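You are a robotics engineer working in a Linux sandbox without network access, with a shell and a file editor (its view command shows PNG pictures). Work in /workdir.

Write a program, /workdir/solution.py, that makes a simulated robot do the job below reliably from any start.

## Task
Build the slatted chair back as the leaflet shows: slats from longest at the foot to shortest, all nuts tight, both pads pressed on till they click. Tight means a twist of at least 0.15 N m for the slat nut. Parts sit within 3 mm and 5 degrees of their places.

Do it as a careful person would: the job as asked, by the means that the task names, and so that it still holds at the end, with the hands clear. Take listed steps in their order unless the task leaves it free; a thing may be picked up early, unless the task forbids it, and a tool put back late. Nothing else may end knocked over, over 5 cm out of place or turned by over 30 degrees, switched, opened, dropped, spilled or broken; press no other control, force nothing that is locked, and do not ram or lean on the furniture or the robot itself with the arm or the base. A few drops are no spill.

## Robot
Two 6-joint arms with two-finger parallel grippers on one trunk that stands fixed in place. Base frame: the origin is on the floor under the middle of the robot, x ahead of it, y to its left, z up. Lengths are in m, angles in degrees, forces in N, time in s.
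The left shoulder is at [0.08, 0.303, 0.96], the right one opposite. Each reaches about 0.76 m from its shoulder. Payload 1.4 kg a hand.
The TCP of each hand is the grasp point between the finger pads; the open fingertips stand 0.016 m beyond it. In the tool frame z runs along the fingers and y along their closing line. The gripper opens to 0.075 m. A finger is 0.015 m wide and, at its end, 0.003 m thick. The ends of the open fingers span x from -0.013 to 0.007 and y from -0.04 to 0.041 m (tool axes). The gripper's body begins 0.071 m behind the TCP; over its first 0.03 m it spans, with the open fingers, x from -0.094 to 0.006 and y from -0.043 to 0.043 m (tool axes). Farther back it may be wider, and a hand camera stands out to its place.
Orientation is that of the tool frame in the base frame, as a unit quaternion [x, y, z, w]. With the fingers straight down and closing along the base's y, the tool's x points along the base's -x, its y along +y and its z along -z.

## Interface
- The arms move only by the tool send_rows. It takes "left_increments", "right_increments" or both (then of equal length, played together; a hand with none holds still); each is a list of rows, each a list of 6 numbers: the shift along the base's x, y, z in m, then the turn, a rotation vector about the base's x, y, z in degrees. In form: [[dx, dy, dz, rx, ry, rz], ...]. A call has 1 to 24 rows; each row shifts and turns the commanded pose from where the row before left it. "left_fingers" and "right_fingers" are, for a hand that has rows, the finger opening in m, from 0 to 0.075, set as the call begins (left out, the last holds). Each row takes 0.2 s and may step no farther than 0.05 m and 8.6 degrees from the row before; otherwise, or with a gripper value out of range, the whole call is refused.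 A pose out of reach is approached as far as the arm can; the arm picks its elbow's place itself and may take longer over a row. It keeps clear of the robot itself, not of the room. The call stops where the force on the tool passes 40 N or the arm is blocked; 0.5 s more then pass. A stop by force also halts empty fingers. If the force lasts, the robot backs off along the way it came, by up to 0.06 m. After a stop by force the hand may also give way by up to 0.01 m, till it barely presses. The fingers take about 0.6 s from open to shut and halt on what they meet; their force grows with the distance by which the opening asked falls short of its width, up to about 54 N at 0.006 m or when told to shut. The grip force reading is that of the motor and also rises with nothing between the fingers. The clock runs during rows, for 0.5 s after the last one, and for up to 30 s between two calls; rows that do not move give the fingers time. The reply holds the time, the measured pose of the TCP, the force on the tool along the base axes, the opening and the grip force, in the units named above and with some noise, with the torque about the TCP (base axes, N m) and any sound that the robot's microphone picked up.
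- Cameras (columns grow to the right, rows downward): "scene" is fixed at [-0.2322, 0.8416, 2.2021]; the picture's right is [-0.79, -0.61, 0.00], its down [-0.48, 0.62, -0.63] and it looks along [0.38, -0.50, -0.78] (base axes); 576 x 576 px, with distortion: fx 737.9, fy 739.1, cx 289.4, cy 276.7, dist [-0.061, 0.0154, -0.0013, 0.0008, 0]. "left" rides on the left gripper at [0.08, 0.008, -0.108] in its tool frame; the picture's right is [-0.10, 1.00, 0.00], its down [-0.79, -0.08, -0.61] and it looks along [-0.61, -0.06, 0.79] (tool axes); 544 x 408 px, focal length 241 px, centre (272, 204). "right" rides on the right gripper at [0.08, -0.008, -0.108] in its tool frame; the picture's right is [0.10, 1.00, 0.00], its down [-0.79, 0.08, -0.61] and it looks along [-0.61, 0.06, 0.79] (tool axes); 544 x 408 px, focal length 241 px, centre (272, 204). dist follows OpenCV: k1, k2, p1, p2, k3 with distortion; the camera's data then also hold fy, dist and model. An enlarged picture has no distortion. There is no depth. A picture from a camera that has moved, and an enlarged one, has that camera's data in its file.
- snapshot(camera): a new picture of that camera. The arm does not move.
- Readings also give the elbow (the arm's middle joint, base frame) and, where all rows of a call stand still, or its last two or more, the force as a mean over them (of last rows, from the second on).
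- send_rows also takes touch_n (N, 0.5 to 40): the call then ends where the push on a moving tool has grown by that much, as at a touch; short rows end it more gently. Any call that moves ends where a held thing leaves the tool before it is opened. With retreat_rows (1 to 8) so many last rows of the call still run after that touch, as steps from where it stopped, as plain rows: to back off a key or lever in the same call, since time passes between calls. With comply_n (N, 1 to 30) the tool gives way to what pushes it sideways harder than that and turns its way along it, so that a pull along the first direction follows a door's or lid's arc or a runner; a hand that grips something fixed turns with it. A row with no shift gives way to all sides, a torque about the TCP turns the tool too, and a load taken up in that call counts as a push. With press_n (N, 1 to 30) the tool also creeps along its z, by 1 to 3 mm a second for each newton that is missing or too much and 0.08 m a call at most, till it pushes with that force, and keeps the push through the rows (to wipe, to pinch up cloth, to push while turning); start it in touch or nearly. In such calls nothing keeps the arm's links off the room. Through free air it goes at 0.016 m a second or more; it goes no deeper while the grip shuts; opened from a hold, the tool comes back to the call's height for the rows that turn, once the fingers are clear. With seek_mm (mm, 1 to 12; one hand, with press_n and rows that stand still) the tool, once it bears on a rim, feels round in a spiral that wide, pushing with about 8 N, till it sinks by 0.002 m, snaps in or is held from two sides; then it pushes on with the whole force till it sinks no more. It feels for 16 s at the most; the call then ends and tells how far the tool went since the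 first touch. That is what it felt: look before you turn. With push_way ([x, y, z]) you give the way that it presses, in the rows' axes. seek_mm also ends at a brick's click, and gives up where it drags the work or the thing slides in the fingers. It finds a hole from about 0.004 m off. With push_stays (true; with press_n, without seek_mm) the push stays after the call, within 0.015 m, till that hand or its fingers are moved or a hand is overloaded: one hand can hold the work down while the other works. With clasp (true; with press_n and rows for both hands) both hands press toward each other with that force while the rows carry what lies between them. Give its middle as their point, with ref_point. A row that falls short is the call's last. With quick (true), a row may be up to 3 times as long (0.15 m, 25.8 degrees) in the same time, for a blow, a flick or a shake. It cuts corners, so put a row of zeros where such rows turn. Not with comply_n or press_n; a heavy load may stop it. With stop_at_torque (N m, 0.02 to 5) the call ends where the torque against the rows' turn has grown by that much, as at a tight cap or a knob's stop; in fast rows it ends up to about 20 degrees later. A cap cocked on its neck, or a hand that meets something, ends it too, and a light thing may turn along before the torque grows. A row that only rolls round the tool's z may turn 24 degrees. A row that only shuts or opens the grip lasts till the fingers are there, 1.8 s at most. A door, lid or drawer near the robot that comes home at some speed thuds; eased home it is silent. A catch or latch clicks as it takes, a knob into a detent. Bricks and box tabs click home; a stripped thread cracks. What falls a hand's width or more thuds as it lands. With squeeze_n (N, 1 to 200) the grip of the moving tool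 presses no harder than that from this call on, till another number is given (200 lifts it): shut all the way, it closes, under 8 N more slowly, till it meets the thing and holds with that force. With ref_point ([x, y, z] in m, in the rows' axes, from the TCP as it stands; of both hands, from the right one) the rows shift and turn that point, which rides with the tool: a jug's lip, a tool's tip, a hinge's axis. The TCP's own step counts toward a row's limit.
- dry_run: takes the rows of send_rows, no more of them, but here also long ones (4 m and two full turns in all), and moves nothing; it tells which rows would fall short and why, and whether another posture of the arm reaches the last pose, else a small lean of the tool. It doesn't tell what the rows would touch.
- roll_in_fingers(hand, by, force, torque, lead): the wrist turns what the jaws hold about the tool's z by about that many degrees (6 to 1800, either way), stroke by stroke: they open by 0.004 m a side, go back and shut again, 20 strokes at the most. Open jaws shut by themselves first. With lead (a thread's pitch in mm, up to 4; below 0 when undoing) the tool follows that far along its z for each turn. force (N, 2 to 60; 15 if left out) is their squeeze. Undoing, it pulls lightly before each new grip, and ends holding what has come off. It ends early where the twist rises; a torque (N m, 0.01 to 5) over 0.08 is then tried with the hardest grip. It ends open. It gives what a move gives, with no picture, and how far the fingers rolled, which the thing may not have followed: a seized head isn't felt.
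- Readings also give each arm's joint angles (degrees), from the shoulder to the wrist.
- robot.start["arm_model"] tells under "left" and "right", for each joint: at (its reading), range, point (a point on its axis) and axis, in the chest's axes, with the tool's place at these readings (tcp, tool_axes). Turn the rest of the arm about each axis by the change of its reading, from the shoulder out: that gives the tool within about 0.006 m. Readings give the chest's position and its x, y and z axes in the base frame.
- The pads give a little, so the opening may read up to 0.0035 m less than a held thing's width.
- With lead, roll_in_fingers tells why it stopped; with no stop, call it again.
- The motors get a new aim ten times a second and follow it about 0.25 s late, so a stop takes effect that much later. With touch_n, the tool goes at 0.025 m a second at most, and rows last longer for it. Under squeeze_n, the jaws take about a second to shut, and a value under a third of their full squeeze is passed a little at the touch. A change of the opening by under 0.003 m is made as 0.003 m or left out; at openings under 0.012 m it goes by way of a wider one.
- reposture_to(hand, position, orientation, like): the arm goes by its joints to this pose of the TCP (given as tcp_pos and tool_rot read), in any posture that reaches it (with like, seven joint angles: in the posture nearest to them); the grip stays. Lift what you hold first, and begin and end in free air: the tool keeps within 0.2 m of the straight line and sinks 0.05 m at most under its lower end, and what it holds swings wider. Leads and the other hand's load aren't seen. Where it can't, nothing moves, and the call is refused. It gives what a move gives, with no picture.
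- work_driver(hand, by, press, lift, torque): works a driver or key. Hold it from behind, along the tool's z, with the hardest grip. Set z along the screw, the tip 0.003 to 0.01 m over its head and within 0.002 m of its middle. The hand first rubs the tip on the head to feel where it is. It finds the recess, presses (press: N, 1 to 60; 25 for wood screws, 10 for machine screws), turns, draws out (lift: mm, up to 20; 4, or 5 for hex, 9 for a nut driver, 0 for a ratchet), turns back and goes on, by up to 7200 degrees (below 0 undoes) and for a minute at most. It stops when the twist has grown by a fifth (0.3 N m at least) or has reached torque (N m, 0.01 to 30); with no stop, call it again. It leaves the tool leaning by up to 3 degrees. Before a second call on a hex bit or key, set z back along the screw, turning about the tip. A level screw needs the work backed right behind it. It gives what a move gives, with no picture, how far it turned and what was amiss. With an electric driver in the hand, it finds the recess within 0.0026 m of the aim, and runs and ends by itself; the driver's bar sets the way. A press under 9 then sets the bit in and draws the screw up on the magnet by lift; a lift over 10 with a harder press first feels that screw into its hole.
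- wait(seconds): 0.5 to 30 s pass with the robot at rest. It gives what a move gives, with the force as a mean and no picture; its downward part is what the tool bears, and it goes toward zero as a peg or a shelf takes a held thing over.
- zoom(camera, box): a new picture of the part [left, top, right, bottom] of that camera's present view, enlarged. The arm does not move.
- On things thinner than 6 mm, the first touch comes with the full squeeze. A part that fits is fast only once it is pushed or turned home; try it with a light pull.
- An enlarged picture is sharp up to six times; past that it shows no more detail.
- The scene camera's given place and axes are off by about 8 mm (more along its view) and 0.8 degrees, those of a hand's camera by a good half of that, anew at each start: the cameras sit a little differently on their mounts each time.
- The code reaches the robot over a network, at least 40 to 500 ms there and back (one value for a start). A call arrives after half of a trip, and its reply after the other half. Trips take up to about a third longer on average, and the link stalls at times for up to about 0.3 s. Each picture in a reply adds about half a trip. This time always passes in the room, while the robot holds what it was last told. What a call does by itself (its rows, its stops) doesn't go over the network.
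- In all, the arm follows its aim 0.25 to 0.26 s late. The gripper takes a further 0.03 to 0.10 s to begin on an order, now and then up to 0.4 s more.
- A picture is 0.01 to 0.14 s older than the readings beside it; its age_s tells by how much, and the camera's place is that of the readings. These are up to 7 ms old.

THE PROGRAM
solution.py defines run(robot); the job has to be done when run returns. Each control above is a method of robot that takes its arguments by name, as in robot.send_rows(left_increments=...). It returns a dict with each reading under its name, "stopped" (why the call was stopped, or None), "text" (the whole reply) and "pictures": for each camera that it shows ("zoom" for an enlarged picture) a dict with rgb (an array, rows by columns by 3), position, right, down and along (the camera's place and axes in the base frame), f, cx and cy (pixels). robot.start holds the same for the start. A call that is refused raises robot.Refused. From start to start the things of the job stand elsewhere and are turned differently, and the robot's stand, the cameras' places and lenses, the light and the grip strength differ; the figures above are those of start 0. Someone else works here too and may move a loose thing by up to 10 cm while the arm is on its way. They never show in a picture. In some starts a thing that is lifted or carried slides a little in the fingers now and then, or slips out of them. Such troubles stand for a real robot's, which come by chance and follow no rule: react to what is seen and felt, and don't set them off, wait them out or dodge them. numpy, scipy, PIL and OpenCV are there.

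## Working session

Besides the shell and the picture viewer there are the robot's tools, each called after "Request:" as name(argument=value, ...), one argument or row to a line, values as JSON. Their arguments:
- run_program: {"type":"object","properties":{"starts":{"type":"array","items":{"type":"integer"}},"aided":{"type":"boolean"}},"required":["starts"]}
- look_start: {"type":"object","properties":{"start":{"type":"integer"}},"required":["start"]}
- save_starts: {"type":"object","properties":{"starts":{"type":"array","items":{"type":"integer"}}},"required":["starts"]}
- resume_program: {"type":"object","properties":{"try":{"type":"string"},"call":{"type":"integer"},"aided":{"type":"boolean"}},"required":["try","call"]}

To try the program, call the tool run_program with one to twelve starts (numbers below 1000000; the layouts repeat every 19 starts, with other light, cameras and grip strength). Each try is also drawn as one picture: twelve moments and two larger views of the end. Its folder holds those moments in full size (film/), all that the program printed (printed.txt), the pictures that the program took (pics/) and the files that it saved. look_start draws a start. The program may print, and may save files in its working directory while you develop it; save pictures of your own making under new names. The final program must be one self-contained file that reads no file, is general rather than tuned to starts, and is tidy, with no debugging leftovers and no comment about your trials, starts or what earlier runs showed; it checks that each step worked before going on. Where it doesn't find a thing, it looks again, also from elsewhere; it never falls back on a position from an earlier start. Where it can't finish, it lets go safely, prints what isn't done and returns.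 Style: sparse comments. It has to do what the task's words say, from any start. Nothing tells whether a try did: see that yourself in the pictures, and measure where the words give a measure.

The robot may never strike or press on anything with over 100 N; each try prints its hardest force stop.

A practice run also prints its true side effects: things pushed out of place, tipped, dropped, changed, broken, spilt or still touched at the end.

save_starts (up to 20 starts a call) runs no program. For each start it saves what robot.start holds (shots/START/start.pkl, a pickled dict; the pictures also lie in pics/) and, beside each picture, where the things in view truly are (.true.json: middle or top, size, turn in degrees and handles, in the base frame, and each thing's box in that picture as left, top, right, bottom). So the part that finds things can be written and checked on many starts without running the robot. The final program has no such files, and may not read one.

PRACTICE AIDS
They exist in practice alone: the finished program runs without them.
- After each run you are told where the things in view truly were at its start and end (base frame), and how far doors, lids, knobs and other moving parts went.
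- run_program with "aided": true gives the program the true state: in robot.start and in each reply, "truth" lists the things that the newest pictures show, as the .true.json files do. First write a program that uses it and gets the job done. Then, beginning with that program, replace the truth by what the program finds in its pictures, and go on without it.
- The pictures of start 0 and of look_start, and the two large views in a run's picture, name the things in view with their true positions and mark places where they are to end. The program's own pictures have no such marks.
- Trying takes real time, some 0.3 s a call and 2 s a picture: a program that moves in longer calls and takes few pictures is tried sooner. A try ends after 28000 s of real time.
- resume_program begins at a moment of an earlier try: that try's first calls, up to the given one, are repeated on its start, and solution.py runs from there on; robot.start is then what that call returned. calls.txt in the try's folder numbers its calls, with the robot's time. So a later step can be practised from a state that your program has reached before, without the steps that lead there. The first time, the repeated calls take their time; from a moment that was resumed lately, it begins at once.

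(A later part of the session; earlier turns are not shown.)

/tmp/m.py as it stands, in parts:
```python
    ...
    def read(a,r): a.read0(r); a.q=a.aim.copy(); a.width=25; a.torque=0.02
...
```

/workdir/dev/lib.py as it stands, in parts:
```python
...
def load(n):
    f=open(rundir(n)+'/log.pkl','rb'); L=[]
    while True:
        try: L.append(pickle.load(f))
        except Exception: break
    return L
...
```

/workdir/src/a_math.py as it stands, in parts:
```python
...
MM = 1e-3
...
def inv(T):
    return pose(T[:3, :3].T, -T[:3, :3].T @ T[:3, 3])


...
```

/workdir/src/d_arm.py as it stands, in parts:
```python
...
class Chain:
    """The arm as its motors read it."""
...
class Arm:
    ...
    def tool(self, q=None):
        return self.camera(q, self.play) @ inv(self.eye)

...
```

```bash
cd /workdir && for r in 21 22 23 24 25; do echo "## $r"; grep -l . runs/0${r}_start12/trace.txt >/dev/null && (grep -c . runs/0${r}_start12/trace.txt; grep -c roll_in runs/0${r}_start12/calls.txt); done; cat > /tmp/c.py <<'E'
exec(open('/workdir/dev/lib.py').read())
L=load('31_4'); c=Chain(L[0][2],'right')
print((inv(c.tool)@np.r_[c.point[5],1])[:3]/MM, c.tool[:3,:3].T@c.axis[5], np.degrees([c.low,c.high]))
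for i in range(555,564):
    n,k,r=L[i]
    if n=='send_rows': print(i,len(k['right_increments']),{a:b for a,b in k.items() if 'incr' not in a},r['time'],r['right_joint angles'],r['right_gripper_width'])
E
python3 /tmp/c.py | cut -c1-200
```

```text
## 21
69
3
## 22
33
3
## 23
19
0
## 24
53
0
## 25
221
0
[ -44.     -0.02 -131.07] [-0. -0.  1.] [[-148.  -88.    2.  -88.    2. -118.]
 [ 173.  118.  175.   88.  178.  118.]]
555 7 {} 880.6 [56.4, 42.5, 0.0, 89.1, 50.3, 89.0, -101.7] 0.0381
556 1 {'squeeze_n': 42, 'right_fingers': 0.0} 882.0 [56.5, 42.5, 0.0, 89.3, 49.3, 88.9, -101.7] 0.0234
557 20 {'quick': True, 'stop_at_torque': 0.38} 886.6 [46.2, 43.7, 0.0, 87.2, 50.3, 91.6, 101.2] 0.0234
558 23 {'quick': True, 'right_fingers': 0.038} 892.0 [55.8, 42.4, 0.0, 89.0, 50.5, 89.3, -101.6] 0.0385
559 1 {'squeeze_n': 42, 'right_fingers': 0.0} 893.2 [55.8, 42.4, 0.0, 89.1, 49.3, 89.0, -101.7] 0.0248
560 21 {'quick': True, 'stop_at_torque': 0.38} 898.4 [46.8, 43.9, 0.0, 86.5, 51.1, 90.9, 102.4] 0.0245
561 23 {'quick': True, 'right_fingers': 0.038} 903.8 [55.9, 42.3, 0.0, 89.1, 50.2, 89.3, -101.3] 0.0385
562 1 {'squeeze_n': 42, 'right_fingers': 0.0} 905.0 [55.9, 42.3, 0.0, 89.2, 49.3, 89.0, -101.7] 0.0248
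563 21 {'quick': True, 'stop_at_torque': 0.38} 909.8 [46.7, 43.9, 0.0, 86.4, 51.4, 91.2, 102.4] 0.0245
```

```bash
cd /workdir; wc -l src/*.py dev/*.py dev/*.sh | head -60
```

```text
    85 src/a_math.py
   202 src/b_shapes.py
   212 src/c_vision.py
   266 src/d_arm.py
   167 src/e_parts.py
   171 src/f_job.py
   426 src/g_job.py
     9 dev/build.py
    18 dev/cal12.py
   104 dev/drv.py
    41 dev/e1.py
    13 dev/e10.py
     7 dev/e11.py
    15 dev/e12.py
    16 dev/e13.py
    31 dev/e14.py
    54 dev/e15.py
    16 dev/e16.py
    24 dev/e17.py
    16 dev/e18.py
     7 dev/e19.py
    25 dev/e2.py
    42 dev/e3.py
    56 dev/e4.py
    51 dev/e5.py
     5 dev/e6.py
     6 dev/e7.py
    11 dev/e8.py
    24 dev/e9.py
     4 dev/ed.py
    36 dev/errfit.py
    33 dev/errfit2.py
    34 dev/errfit3.py
    21 dev/fake.py
    43 dev/fitfinger.py
    41 dev/fitparts.py
    49 dev/fitparts2.py
    28 dev/fitspine.py
    49 dev/kin.py
    15 dev/lands.py
    74 dev/lib.py
    57 dev/lib0.py
     9 dev/prof.py
    15 dev/rec.py
    29 dev/rp.py
    15 dev/scores.py
    90 dev/sfm.py
    22 dev/smoke.py
    12 dev/util.py
   207 dev/vis.py
     4 dev/tr.sh
  3007 total
```

```bash
cd /workdir; cat src/a_math.py src/b_shapes.py src/c_vision.py
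```

```text
import itertools
import re
from dataclasses import dataclass

import cv2
import numpy as np
from scipy.spatial import ConvexHull
from scipy.spatial.transform import Rotation

MM = 1e-3
DEG = np.pi / 180
UP = np.array([0., 0., 1.])


def rot(v):
    return cv2.Rodrigues(np.array(v, float))[0]


def rotvec(R):
    return Rotation.from_matrix(R).as_rotvec()


def unit(v):
    return v / (np.linalg.norm(v, axis=-1, keepdims=True) + 1e-12)


def pose(R=np.eye(3), p=(0, 0, 0)):
    T = np.eye(4)
    T[:3, :3], T[:3, 3] = R, p
    return T


def shift(x=0, y=0, z=0):
    return pose(p=np.array([x, y, z]) * MM)


def turn(x=0, y=0, z=0):
    return pose(rot(np.array([x, y, z]) * DEG))


def inv(T):
    return pose(T[:3, :3].T, -T[:3, :3].T @ T[:3, 3])


def move(T, P):
    return P @ T[:3, :3].T + T[:3, 3]


def nudge(T, x):
    """T shifted by x[:3] and turned about its own origin by x[3:], both in the parent's axes."""
    return pose(rot(x[3:6]) @ T[:3, :3], T[:3, 3] + x[:3])


def gap(A, B):
    """The nudge that takes B to A."""
    return np.r_[A[:3, 3] - B[:3, 3], rotvec(A[:3, :3] @ B[:3, :3].T)]


def norm(v):
    return float(np.linalg.norm(v))


def heading(T):
    return np.arctan2(T[1, 0] - T[0, 1], T[0, 0] + T[1, 1]) / DEG


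def slope(T):
    return np.arccos(np.clip(T[2, 2], -1, 1)) / DEG


def level(T):
    return pose(p=T[:3, 3]) @ turn(z=heading(T))


def down(yaw=0, tilt=0, lean=0):
    """Fingers down; tilt swings their tips forward, lean along the closing line."""
    return turn(z=yaw) @ turn(x=lean) @ turn(y=180 - tilt)


def spread(R, mm, deg):
    """Covariance of a pose from its deviations along the axes R."""
    B = np.kron(np.eye(2), R[:3, :3])
    return B @ np.diag(np.r_[np.ones(3) * mm * MM, np.ones(3) * deg * DEG] ** 2) @ B.T


def ring(w, h, r, z, at=(0, 0), n=5):
    """A rounded rectangle, anticlockwise."""
    a = (np.arange(4)[:, None] + np.linspace(0, 1, n)).ravel() * np.pi / 2
    corners = np.repeat([[1, 1], [-1, 1], [-1, -1], [1, -1]], n, 0) * [w / 2 - r, h / 2 - r]
    return np.c_[corners + r * np.c_[np.cos(a), np.sin(a)] + at, np.full(4 * n, z)]


def circle(r, z, at=(0, 0), n=20, lobes=0):
    a = np.arange(n) * 2 * np.pi / n
    r = r - lobes * np.cos(8 * a)
    return np.c_[r * np.cos(a) + at[0], r * np.sin(a) + at[1], np.full(n, z)]


class Shape:
    """The edges of a thing and the convex solids that hide them; built in mm, kept in m."""
    NONE, OUTLINE, CREASE, CORNER = range(4)

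    def __init__(self, step):
        self.step, self.rows, self.solids, self.holes = step, [], [], []

    def edge(self, a, b, n1, n2, kind, through=-1, step=None):
        n = max(1, int(norm(b - a) / (step or self.step) + .3))
        for t in (np.arange(n) + .5) / n:
            self.rows.append(np.r_[(a + t * (b - a)) * MM, unit(b - a), n1, n2, kind, through])

    def loft(self, rings, kinds, sides=True, step=None, solid=True):
        R = np.array(rings, float)
        E = np.roll(R, -1, 1) - R
        N = unit(np.cross(E[:-1] + E[1:], R[1:] - R[:-1]))
        for i, kind in enumerate(kinds):
            for j in range(R.shape[1] if kind else 0):
                below = N[i - 1, j] if i else UP if kind == self.CORNER else -UP
                self.edge(R[i, j], R[i, j] + E[i, j], N[i, j] if i < len(N) else UP, below, kind, step=step)
        for i, j in np.ndindex(N.shape[:2] if sides else 0):
            if norm(R[i + 1, j] - R[i, j]) > 3:
                self.edge(R[i, j], R[i + 1, j], N[i, j], N[i, j - 1], self.OUTLINE)
        if solid:
            self.solid(R.reshape(-1, 3))

    def solid(self, points):
        self.solids.append(np.unique(ConvexHull(points * MM).equations.round(6), axis=0))

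    def hole(self, top, bottom=None):
        N = unit(np.cross(UP, np.roll(top, -1, 0) - top))
        for j in range(len(top)):
            self.edge(top[j - 1], top[j], UP, N[j - 1], self.CREASE, -2)
            if bottom is not None:
                self.edge(bottom[j - 1], bottom[j], N[j - 1], -UP, self.OUTLINE, len(self.holes))
        if bottom is not None:
            self.holes.append((top * MM, N, bottom[0, 2] * MM))

    def finish(self, inside=(), outside=()):
        """inside and outside are groups of points that have, and have not, the thing's colour."""
        A = np.array(self.rows)
        self.P, self.D, self.N1, self.N2 = A[:, :3], A[:, 3:6], A[:, 6:9], A[:, 9:12]
        self.kind, self.through = A[:, 12], A[:, 13]
        self.probes = [(np.array(group) * MM, wanted) for groups, wanted in ((inside, 1), (outside, 0)) for group in groups]
        return self

    def hides(self, eye, P, grow=-.3):
        hidden = np.zeros(len(P), bool)
        for planes in self.solids:
            rate = (eye - P) @ planes[:, :3].T
            t = (grow * MM - P @ planes[:, :3].T - planes[:, 3]) / np.where(np.abs(rate) < 1e-9, 1e-9, rate)
            hidden |= np.where(rate < -1e-9, t, 0).max(1).clip(0) < np.where(rate >= -1e-9, t, 1).min(1).clip(None, 1)
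        for hole in self.holes:
            hidden &= ~(self.through_hole(hole, eye, P, grow / 2) & self.through_hole(hole, eye, P, grow / 2, True))
        return hidden

    @staticmethod
    def through_hole(hole, eye, P, margin, lower=False):
        """Whether the rays from P to the eye pass the hole's upper or lower mouth."""
        top, N, bottom = hole
        rise = np.maximum((bottom if lower else top[0, 2]) - P[:, 2:], 0)
        mouth = P + (eye - P) * rise / (eye - P)[:, 2:]
        return ((mouth[:, None] - top) * N).sum(2).min(1) > margin * MM

    def touches(self, P, grow):
        return any(((P @ planes[:, :3].T + planes[:, 3]).max(1) < grow * MM).any() for planes in self.solids)

    def visible(self, eye):
        ray = unit(eye - self.P)
        a, b = (ray * self.N1).sum(1), (ray * self.N2).sum(1)
        seen = np.where(self.kind == self.CORNER, np.minimum(a, b) > .05,
                        (a * b < 0) | ((self.kind == self.CREASE) & (np.minimum(a, b) > 0)))
        plain = np.where(seen & (self.through == -1))[0]
        seen[plain] = ~self.hides(eye, self.P[plain])
        for k, hole in enumerate(self.holes):
            i = np.where(seen & (self.through == k))[0]
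            seen[i] = self.through_hole(hole, eye, self.P[i], .5)
        return seen


POSTS = -88.5 + 80 * np.arange(4)
BAR_TOP, POST_TOP, STUD_TOP, FOOT_TOP = 16, 35.2, 49.3, 10
BUFFER_HEIGHT, SLAT_HEIGHT, KEY_FOOT, KEY_TOP, KEY_AT = 12, 6.6, 18.3, 28, 75


def spine_shape():
    s = Shape(2)
    s.loft([ring(309.8, 56.3, 20, z, (26.6, 0), 7) for z in (0, BAR_TOP)], [s.NONE, s.CREASE], False, 4)
    s.loft([ring(56, 100.3, 10, z, (-153.5, 0)) for z in (0, FOOT_TOP)], [s.NONE, s.CREASE], False, 4)
    for y in (-33, 0, 33):
        s.hole(circle(4.35, FOOT_TOP, (-158.5, y), 10))
    for x in POSTS:
        s.loft([ring(19.8, 13.8, 2, BAR_TOP, (x, 0), 3), ring(19.8, 13.8, 2, POST_TOP - 1, (x, 0), 3),
                ring(17.8, 11.8, 1, POST_TOP, (x, 0), 3)], [s.CORNER, s.CREASE, s.CREASE])
        s.loft([circle(r, z, (x, 0), 12) for r, z in ((2.73, POST_TOP), (2.73, STUD_TOP - 1), (1.83, STUD_TOP))],
               [s.NONE, s.OUTLINE, s.CREASE])
    inside = [(x, 20, BAR_TOP) for x in POSTS + [40, 40, 40, 22]] + [(x, 41, FOOT_TOP) for x in (-172, -136)] + [(174, 6, BAR_TOP)]
    outside = [(x, 42, 8) for x in POSTS + 40] + [(194, 8, 8), (-194, 30, 5), (-153, 63, 5), (-113, 44, 5)]
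    return s.finish(*([np.vstack([points, np.array(points) * [1, -1, 1]])] for points in (inside, outside)))


def buffer_shape():
    s = Shape(1.5)
    s.loft([ring(36 - 2 * inset, 32 - 2 * inset, 5 - inset, z) for inset, z in ((.5, 0), (0, .5), (0, 11.5), (.5, 12))],
           [s.OUTLINE, s.OUTLINE, s.CREASE, s.CREASE])
    s.hole(ring(21.4, 15.4, 1, 11.5, n=2), ring(21.4, 15.4, 1, .5, n=2))
    return s.finish([ring(29, 24, 6, 12, n=3)], [ring(54, 50, 16, 6, n=3)])


def nut_shape():
    s = Shape(1.5)
    s.loft([circle(r, z, n=48, lobes=.63) for r, z in ((12.58, 4.85), (12.58, 13.45), (12.03, 14))],
           [s.OUTLINE, s.CREASE, s.CREASE], False, solid=False)
    s.solid(np.vstack([circle(12, z) for z in (4.85, 13.4)]))
    s.hole(circle(3.93, 14, n=14))
    s.hole(circle(3.44, 13.4, n=14))
    return s.finish([circle(8, 14, n=12)], [circle(22, 9, n=12)])


def pad_shape():
    s = Shape(2.5)
    rings = [ring(70, 47.9, 15.2, 0), ring(74, 52.5, 17.3, 13.6)]
    for a in np.radians([0, 25, 50, 70, 90]):
        inset = 9.8 * (1 - np.cos(a))
        rings.append(ring(74 - 2 * inset, 52.5 - 2 * inset, 17.3 - .8 * inset, 18.5 + 10.5 * np.sin(a)))
    s.loft(rings, [s.OUTLINE, s.CREASE] + [s.OUTLINE] * 5)
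    return s.finish([np.vstack([ring(58, 38, 14, 26, n=3), circle(5, 29, n=6)])], [ring(100, 78, 30, 14, n=3)])


def bow(x):
    """How far a slat has risen at x from its middle."""
    return 15.3 * (np.maximum(np.abs(x) - 31, 0) / 100) ** 2


def slat_shape(length, keys):
    s, end = Shape(4), length / 2 - 12.8
    quarter = np.array([(x, 20) for x in np.linspace(0, end, 9)[:-1]]
                       + [(end + 12.8 * np.sin(a), 7.2 + 12.8 * np.cos(a)) for a in np.linspace(0, np.pi / 2, 5)])
    half = np.vstack([quarter, quarter[:0:-1] * [1, -1]])
    rim = np.vstack([half, -half])[::-1]
    rim = np.c_[rim, bow(rim[:, 0])]
    for a, b in zip(rim, np.roll(rim, -1, 0)):
        x = (a[0] + b[0]) / 2
        out, top = unit(np.cross(b - a, UP)), unit(np.array([bow(x - .5) - bow(x + .5), 0, 1]))
        s.edge(a + SLAT_HEIGHT * UP, b + SLAT_HEIGHT * UP, top, out, s.CREASE, -2)
        s.edge(a, b, out, -top, s.OUTLINE, -2)
    for low, high in itertools.pairwise(np.array([-1, -.55, -.2, .2, .55, 1]) * length / 2):
        s.solid(np.array([(x, y, bow(x) + z) for x in (low, high) for y in (-20, 20) for z in (0, SLAT_HEIGHT)]))
    s.step = 1.5
    s.hole(ring(15, 20.9, 1, SLAT_HEIGHT, n=2), ring(15, 20.9, 1, 0, n=2))
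    for x in keys:
        s.loft([ring(39.2, 31.7, 2, z, (x, 0), 2) for z in (5, KEY_FOOT)], [s.NONE, s.CREASE], False)
        s.loft([ring(23.8, 10, 1.5, KEY_FOOT, (x, 0), 2), ring(23.8, 10, 1.5, KEY_TOP - 1.5, (x, 0), 2),
                ring(20.8, 7, 1, KEY_TOP, (x, 0), 2)], [s.CORNER, s.CREASE, s.CREASE])

    def across(x, z):
        return [(x, y, bow(x) + z) for y in (-6, 0, 6)]
    body = [(x, y, bow(x) + SLAT_HEIGHT) for x in (-110, -45, -20, 20, 45, 110) for y in (-14, 14) if abs(x) < end]
    return s.finish([body] + [across(way * (length / 2 - 6), SLAT_HEIGHT) for way in (-1, 1)],
                    [circle(3, SLAT_HEIGHT, n=4)] + [across(way * (length / 2 + 7), 3) for way in (-1, 1)])


def finger_pieces(width):
    """The convex pieces of both fingers in the tool frame, each as two rings."""
    sections = ((-71, -60, 11, 3, 31), (-45, -50, 11, 3, 17.9), (-14.4, -29.2, 8.1, 0, 6.9), (16, -6, 6.1, 0, 2.74))
    pieces = []
    for side in (-1, 1):
        rings = [np.array([(x, side * (width / 2 + y), z) for x, y in ((x0, y0), (x1, y0), (x1, y1), (x0, y1))])[::side]
                 for z, x0, x1, y0, y1 in sections]
        pieces += itertools.pairwise(rings)
    return pieces


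def hand_points(width):
    """Points on the fingers, the body and the camera's case, in the tool frame."""
    rings = [a + t * (b - a) for a, b in finger_pieces(width) for t in np.linspace(0, 1, 9)]
    rings += [(r + np.roll(r, 1, 0)) / 2 for r in rings]
    hull = [(x, y, -71) for x in range(-94, 7, 10) for y in range(-44, 45, 11)]
    case = [(x, y, -92) for x in range(60, 101, 10) for y in range(-30, 31, 10)]
    return np.vstack(rings + [hull, case]) * MM


def fingers_shape(width):
    s = Shape(1.5)
    for k, rings in enumerate(finger_pieces(width)):
        s.loft(rings, [s.NONE, s.OUTLINE if k % 3 == 2 else s.NONE])
    return s.finish()


def ramp(x, a, b):
    return np.clip((x - a) / (b - a), 0, 1)


class View:
    """One picture, with the camera's true pose as far as it is known."""

    def __init__(self, picture, arm):
        self.rgb = np.asarray(picture['rgb']).astype(np.float32)
        self.f, self.centre = picture['f'], np.array([picture['cx'], picture['cy']]) - .5
        self.size = np.array(self.rgb.shape[1::-1])
        self.smooth = cv2.GaussianBlur(np.sqrt(self.rgb + 4), (0, 0), .8)
        self.T, self.q, self.play = arm.camera(), arm.q, arm.play
        self.cover(arm.eye, arm.width, arm.eye_doubt)

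    def cover(self, eye, width, margin):
        """Mask the gripper's body and, unless margin is None, its fingers."""
        self.mask = np.zeros(self.rgb.shape[:2], np.uint8)
        for rings in finger_pieces(width) if margin is not None else []:
            outline = cv2.convexHull(self.project(move(inv(eye), np.vstack(rings) * MM)).round().astype(np.int32))
            cv2.fillConvexPoly(self.mask, outline, 1)
            cv2.polylines(self.mask, [outline], True, 1, int(2 * margin * self.f / 130 + 3))
        self.mask[max(0, int(self.centre[1] + .33 * self.f)):] = 1

    def sort_colours(self, wood):
        """Rate each pixel against the table's colour; returns that colour as this picture shows it."""
        logs = np.log(cv2.GaussianBlur(self.rgb, (0, 0), .7) + 4)
        tint = np.dstack([logs[..., 2] - logs[..., 0], logs[..., 1] - logs[..., 0], logs[..., 1]])
        bright = tint[(self.mask == 0) & (tint[..., 2] > np.percentile(tint[..., 2], 50))]
        for width in (.2, .1):
            like = bright[(np.abs(bright[:, :2] - wood[:2]) < width).all(1)]
            if len(like) > 3000:
                wood = np.median(like, 0)
        cool, green, light = np.moveaxis(tint - wood, 2, 0)
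        teal = ramp(green, .14, .22) * ramp(green - cool / 3, .05, .11) * ramp(cool - green, .45, .3) * ramp(cool - green, -.15, -.03)
        self.colour = {
            'teal': teal,
            'grey': ramp(cool, .1, .22) * ramp(green - .5 * cool, .2, .1) * ramp(cool, .75, .6) * ramp(light, -1, -.7) * (1 - teal),
            'black': ramp(light, -.6, -1.1) * ramp(cool, -.3, -.1) * ramp(green, .5, .35),
            'board': ramp(cool, -.18, -.3),
            'table': ramp(np.abs(cool), .25, .15) * ramp(green, .2, .1) * ramp(light, -1.8, -1.4)}
        return wood

    def project(self, P):
        return self.f * P[..., :2] / np.maximum(P[..., 2:], 1e-3) + self.centre

    def free(self, uv, margin=3):
        inside = ((uv >= margin) & (uv < self.size - 1 - margin)).all(-1)
        ij = np.clip(uv, 0, self.size - 1).round().astype(int)
        return inside & (self.mask[ij[..., 1], ij[..., 0]] == 0)

    def shows(self, P):
        """Whether the world points P are all in sight, and from well above."""
        return self.free(self.project(move(inv(self.T), P))).all() and unit(self.T[:3, 3] - P.mean(0))[2] > .65

    def sample(self, uv, image=None):
        uv = uv.astype(np.float32)
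        return cv2.remap(self.smooth if image is None else image, uv[..., 0], uv[..., 1], cv2.INTER_LINEAR,
                         borderMode=cv2.BORDER_REPLICATE)

    def probe(self, colour, P):
        """How much the world points P have this colour, and which of them are in sight."""
        uv = self.project(move(inv(self.T), P))
        return self.sample(uv.reshape(-1, uv.shape[-2], 2), self.colour[colour]).reshape(uv.shape[:-1]), self.free(uv, 1)

    @staticmethod
    def strength(step):
        grey = step.mean(-1)
        return np.sqrt(grey ** 2 + 3 * ((step - grey[..., None]) ** 2).sum(-1))

    def steps_across(self, uv, normal, reach, keep=4):
        """The strongest steps in colour along each normal: their offsets in pixels and their strengths."""
        line = uv[:, None] + np.arange(-reach - 1, reach + 2)[:, None] * normal[:, None]
        along = normal[:, None, ::-1] * [1, -1]
        colours = sum(self.sample(line + t * along) for t in (-1.5, 0, 1.5)) / 3
        g = self.strength(colours[:, 2:] - colours[:, :-2]) * self.free(line[:, 1:-1], 1)
        before, here, after = g[:, :-2], g[:, 1:-1], g[:, 2:]
        peak = np.where((here >= before) & (here > after) & (before > 0) & (after > 0), here, 0)
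        fine = np.clip(.5 * (before - after) / np.minimum(before - 2 * here + after, -1e-6), -.5, .5)
        k = np.argsort(-peak, 1)[:, :keep]
        return k + 1 - reach + np.take_along_axis(fine, k, 1), np.take_along_axis(peak, k, 1)

    def hidden(self, P, others, grow=1):
        hidden = np.zeros(len(P), bool)
        for shape, T in others:
            hidden[~hidden] = shape.hides(move(inv(T), self.T[:3, 3]), move(inv(T), P[~hidden]), grow)
        return hidden

    def edges(self, shape, T, others=()):
        """The edge points in sight of a shape at T: their indices, pixels, normals and pixels per mm."""
        C = inv(self.T) @ T
        i = np.where(shape.visible(inv(C)[:3, 3]))[0]
        P = move(C, shape.P[i])
        uv, scale = self.project(P), self.f * MM / np.maximum(P[:, 2], .02)
        along = self.project(P + shape.D[i] @ C[:3, :3].T * MM) - uv
        ok = self.free(uv) & (P[:, 2] > .02) & (np.linalg.norm(along, axis=1) > .2 * scale)
        ok[ok] = ~self.hidden(move(T, shape.P[i[ok]]), others)
        return i[ok], uv[ok], unit(along[ok])[:, ::-1] * [1, -1], scale[ok]


@dataclass
class Fit:
    T: np.ndarray
    information: np.ndarray
    score: float
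    count: int


def fit(views, shape, T, prior, others=(), reaches=(3, 2, 1)):
    """Lay a shape's edges onto the pictures, starting from the pose T, whose covariance is prior."""
    guess, weight = T, np.linalg.inv(prior)
    for reach in reaches:
        found = []
        for view in views:
            i, uv, normal, scale = view.edges(shape, T, others)
            if len(i) > 2:
                offset, g = view.steps_across(uv, normal, int(min(60, 3 + 1.3 * reach * scale.max())))
                g = g ** 2 / (g ** 2 + .25 ** 2) * np.sqrt(g / (g.max(1, keepdims=True) + 1e-6))
                found.append((view, i, normal, (uv * normal).sum(1)[:, None] + offset, g, scale))
        if not found:
            return Fit(guess, np.zeros((6, 6)), 0, 0)
        for width in reach * np.array([.6, .5, .4, .35, .3, .25]):
            H, b, hits = np.zeros((6, 6)), np.zeros(6), []
            for view, i, normal, target, g, scale in found:
                world = move(T, shape.P[i])
                P = move(inv(view.T), world)
                miss = target - (view.project(P) * normal).sum(1)[:, None]
                w = g * np.exp(-.5 * (miss / np.hypot(width * scale, .6)[:, None]) ** 2)
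                w /= w.sum(1, keepdims=True) + .15
                G = np.c_[normal, -(normal * P[:, :2]).sum(1) / P[:, 2]] * (view.f / P[:, 2:]) @ view.T[:3, :3].T
                J = np.c_[G, np.cross(world - T[:3, 3], G)]
                trust = .25 / (np.hypot(.15 * scale, .4) ** 2 + (.3 * width * scale) ** 2)
                H += (J.T * (trust * w.sum(1))) @ J
                b += J.T @ (trust * (w * miss).sum(1))
                hits.append(w.sum(1))
            T = nudge(T, np.linalg.solve(H + weight, b - weight @ gap(T, guess)))
    hits = np.concatenate(hits)
    return Fit(T, H, float(hits.mean()), len(hits))


def slide(view, shape, poses, reach, others=()):
    """Slide each pose across the picture by up to reach mm onto the edges there; best first."""
    found = []
    for T in poses:
        i, uv, normal, scale = view.edges(shape, T, others)
        if len(i) < 12:
            continue
        some = np.linspace(0, len(i) - 1, min(len(i), 160)).astype(int)
        scale = np.median(scale)
        pitch = max(1., .6 * scale, reach * scale / 16)
        span = int(reach * scale / pitch) + 1
        shifts = np.mgrid[-span:span + 1, -span:span + 1].reshape(2, -1).T * pitch
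        uv, step = uv[some] + shifts[:, None], max(1.2, .8 * pitch) * normal[some]
        g = view.strength(view.sample(uv + step) - view.sample(uv - step)) ** 2
        score = np.where(view.free(uv, 1), g / (g + .8 ** 2), .2).mean(1)
        found.append((score.max(), pose(p=view.T[:3, :2] @ shifts[np.argmax(score)] * MM / scale) @ T))
    return [T for _, T in sorted(found, key=lambda entry: -entry[0])]


def colour_shares(view, kind, poses, others=()):
    """For each pose and each group of probes, how well the colours agree; nan where the group is out of sight."""
    poses, shares = np.array(poses), []
    for points, wanted in kind.shape.probes:
        P = points @ poses[:, :3, :3].transpose(0, 2, 1) + poses[:, None, :3, 3]
        value, seen = view.probe(kind.colour, P)
        seen &= ~view.hidden(P.reshape(-1, 3), others).reshape(seen.shape)
        share = ((1 - np.abs(value - wanted)) * seen).sum(1) / np.maximum(seen.sum(1), 1)
        shares.append(np.where(seen.sum(1) > 1, share + .15 * (1 - wanted), np.nan))
    return np.array(shares).T


def colour_match(view, kind, T, others=(), unseen=.7):
    return np.nan_to_num(colour_shares(view, kind, [T], others), nan=unseen).min()


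def centred(view, kind, T):
    """Slide a slat over its patch of colour until its hole and its ends agree."""
    ray = (T - view.T)[:3, 3]
    poses = [pose(p=ray / ray[2] * rise * MM) @ T @ turn(z=yaw) for rise in (0, 6, -6, -13, -20) for yaw in (0, -3, 3)]
    shifts = [shift(along, across) for along in range(-60, 61, 3) for across in (-8, -4, 0, 4, 8)]
    poses = np.array([U @ S for U in poses for S in shifts])
    scores = np.nan_to_num(colour_shares(view, kind, poses)).sum(1)
    best = poses[scores > scores.max() - .05]
    return best[np.argmin(np.linalg.norm(best[:, :3, 3] - np.median(best[:, :3, 3], 0), axis=1))]


def patches(view, kind, table, most):
    """Poses on the table at which a patch of the right colour and outline lies."""
    cell = 2 if kind.size[0] < 100 else 3
    grid = np.mgrid[160:760:cell, -800:800:cell] * MM
    value, seen = view.probe(kind.colour, np.dstack([*grid, np.full(grid[0].shape, table + kind.middle * MM)]))
    value, seen = value * seen, seen.astype(np.float32)
    half = int(norm(kind.size) / 2 + 14) // cell
    x, y = np.mgrid[-half:half + 1, -half:half + 1] * cell
    scores, yaws = [], np.arange(0, min(kind.period, 180), 45 if kind.size[0] < 40 else 15 if kind.size[0] < 100 else 4)
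    for yaw in yaws * DEG:
        beyond = np.maximum(np.abs(x * np.cos(yaw) + y * np.sin(yaw)) - kind.size[0] / 2,
                            np.abs(y * np.cos(yaw) - x * np.sin(yaw)) - kind.size[1] / 2)
        means = []
        for zone in (beyond < -2, (beyond > 5) & (beyond < 13)):
            kernel = zone.astype(np.float32) / zone.sum()
            means.append(cv2.filter2D(value, -1, kernel) / np.maximum(cv2.filter2D(seen, -1, kernel), .7))
        scores.append(means[0] - means[1])
    best, which, poses = np.max(scores, 0), np.argmax(scores, 0), []
    while len(poses) < most and best.max() > .25:
        i, j = np.unravel_index(np.argmax(best), best.shape)
        poses.append(pose(p=[*grid[:, i, j], table + kind.rest * MM]) @ turn(z=yaws[which[i, j]]))
        apart = move(inv(poses[-1]), np.dstack([*grid, grid[0]]))[..., :2] / MM
        best[(np.abs(apart) < .75 * np.array(kind.size)).all(2)] = 0
    return poses
```

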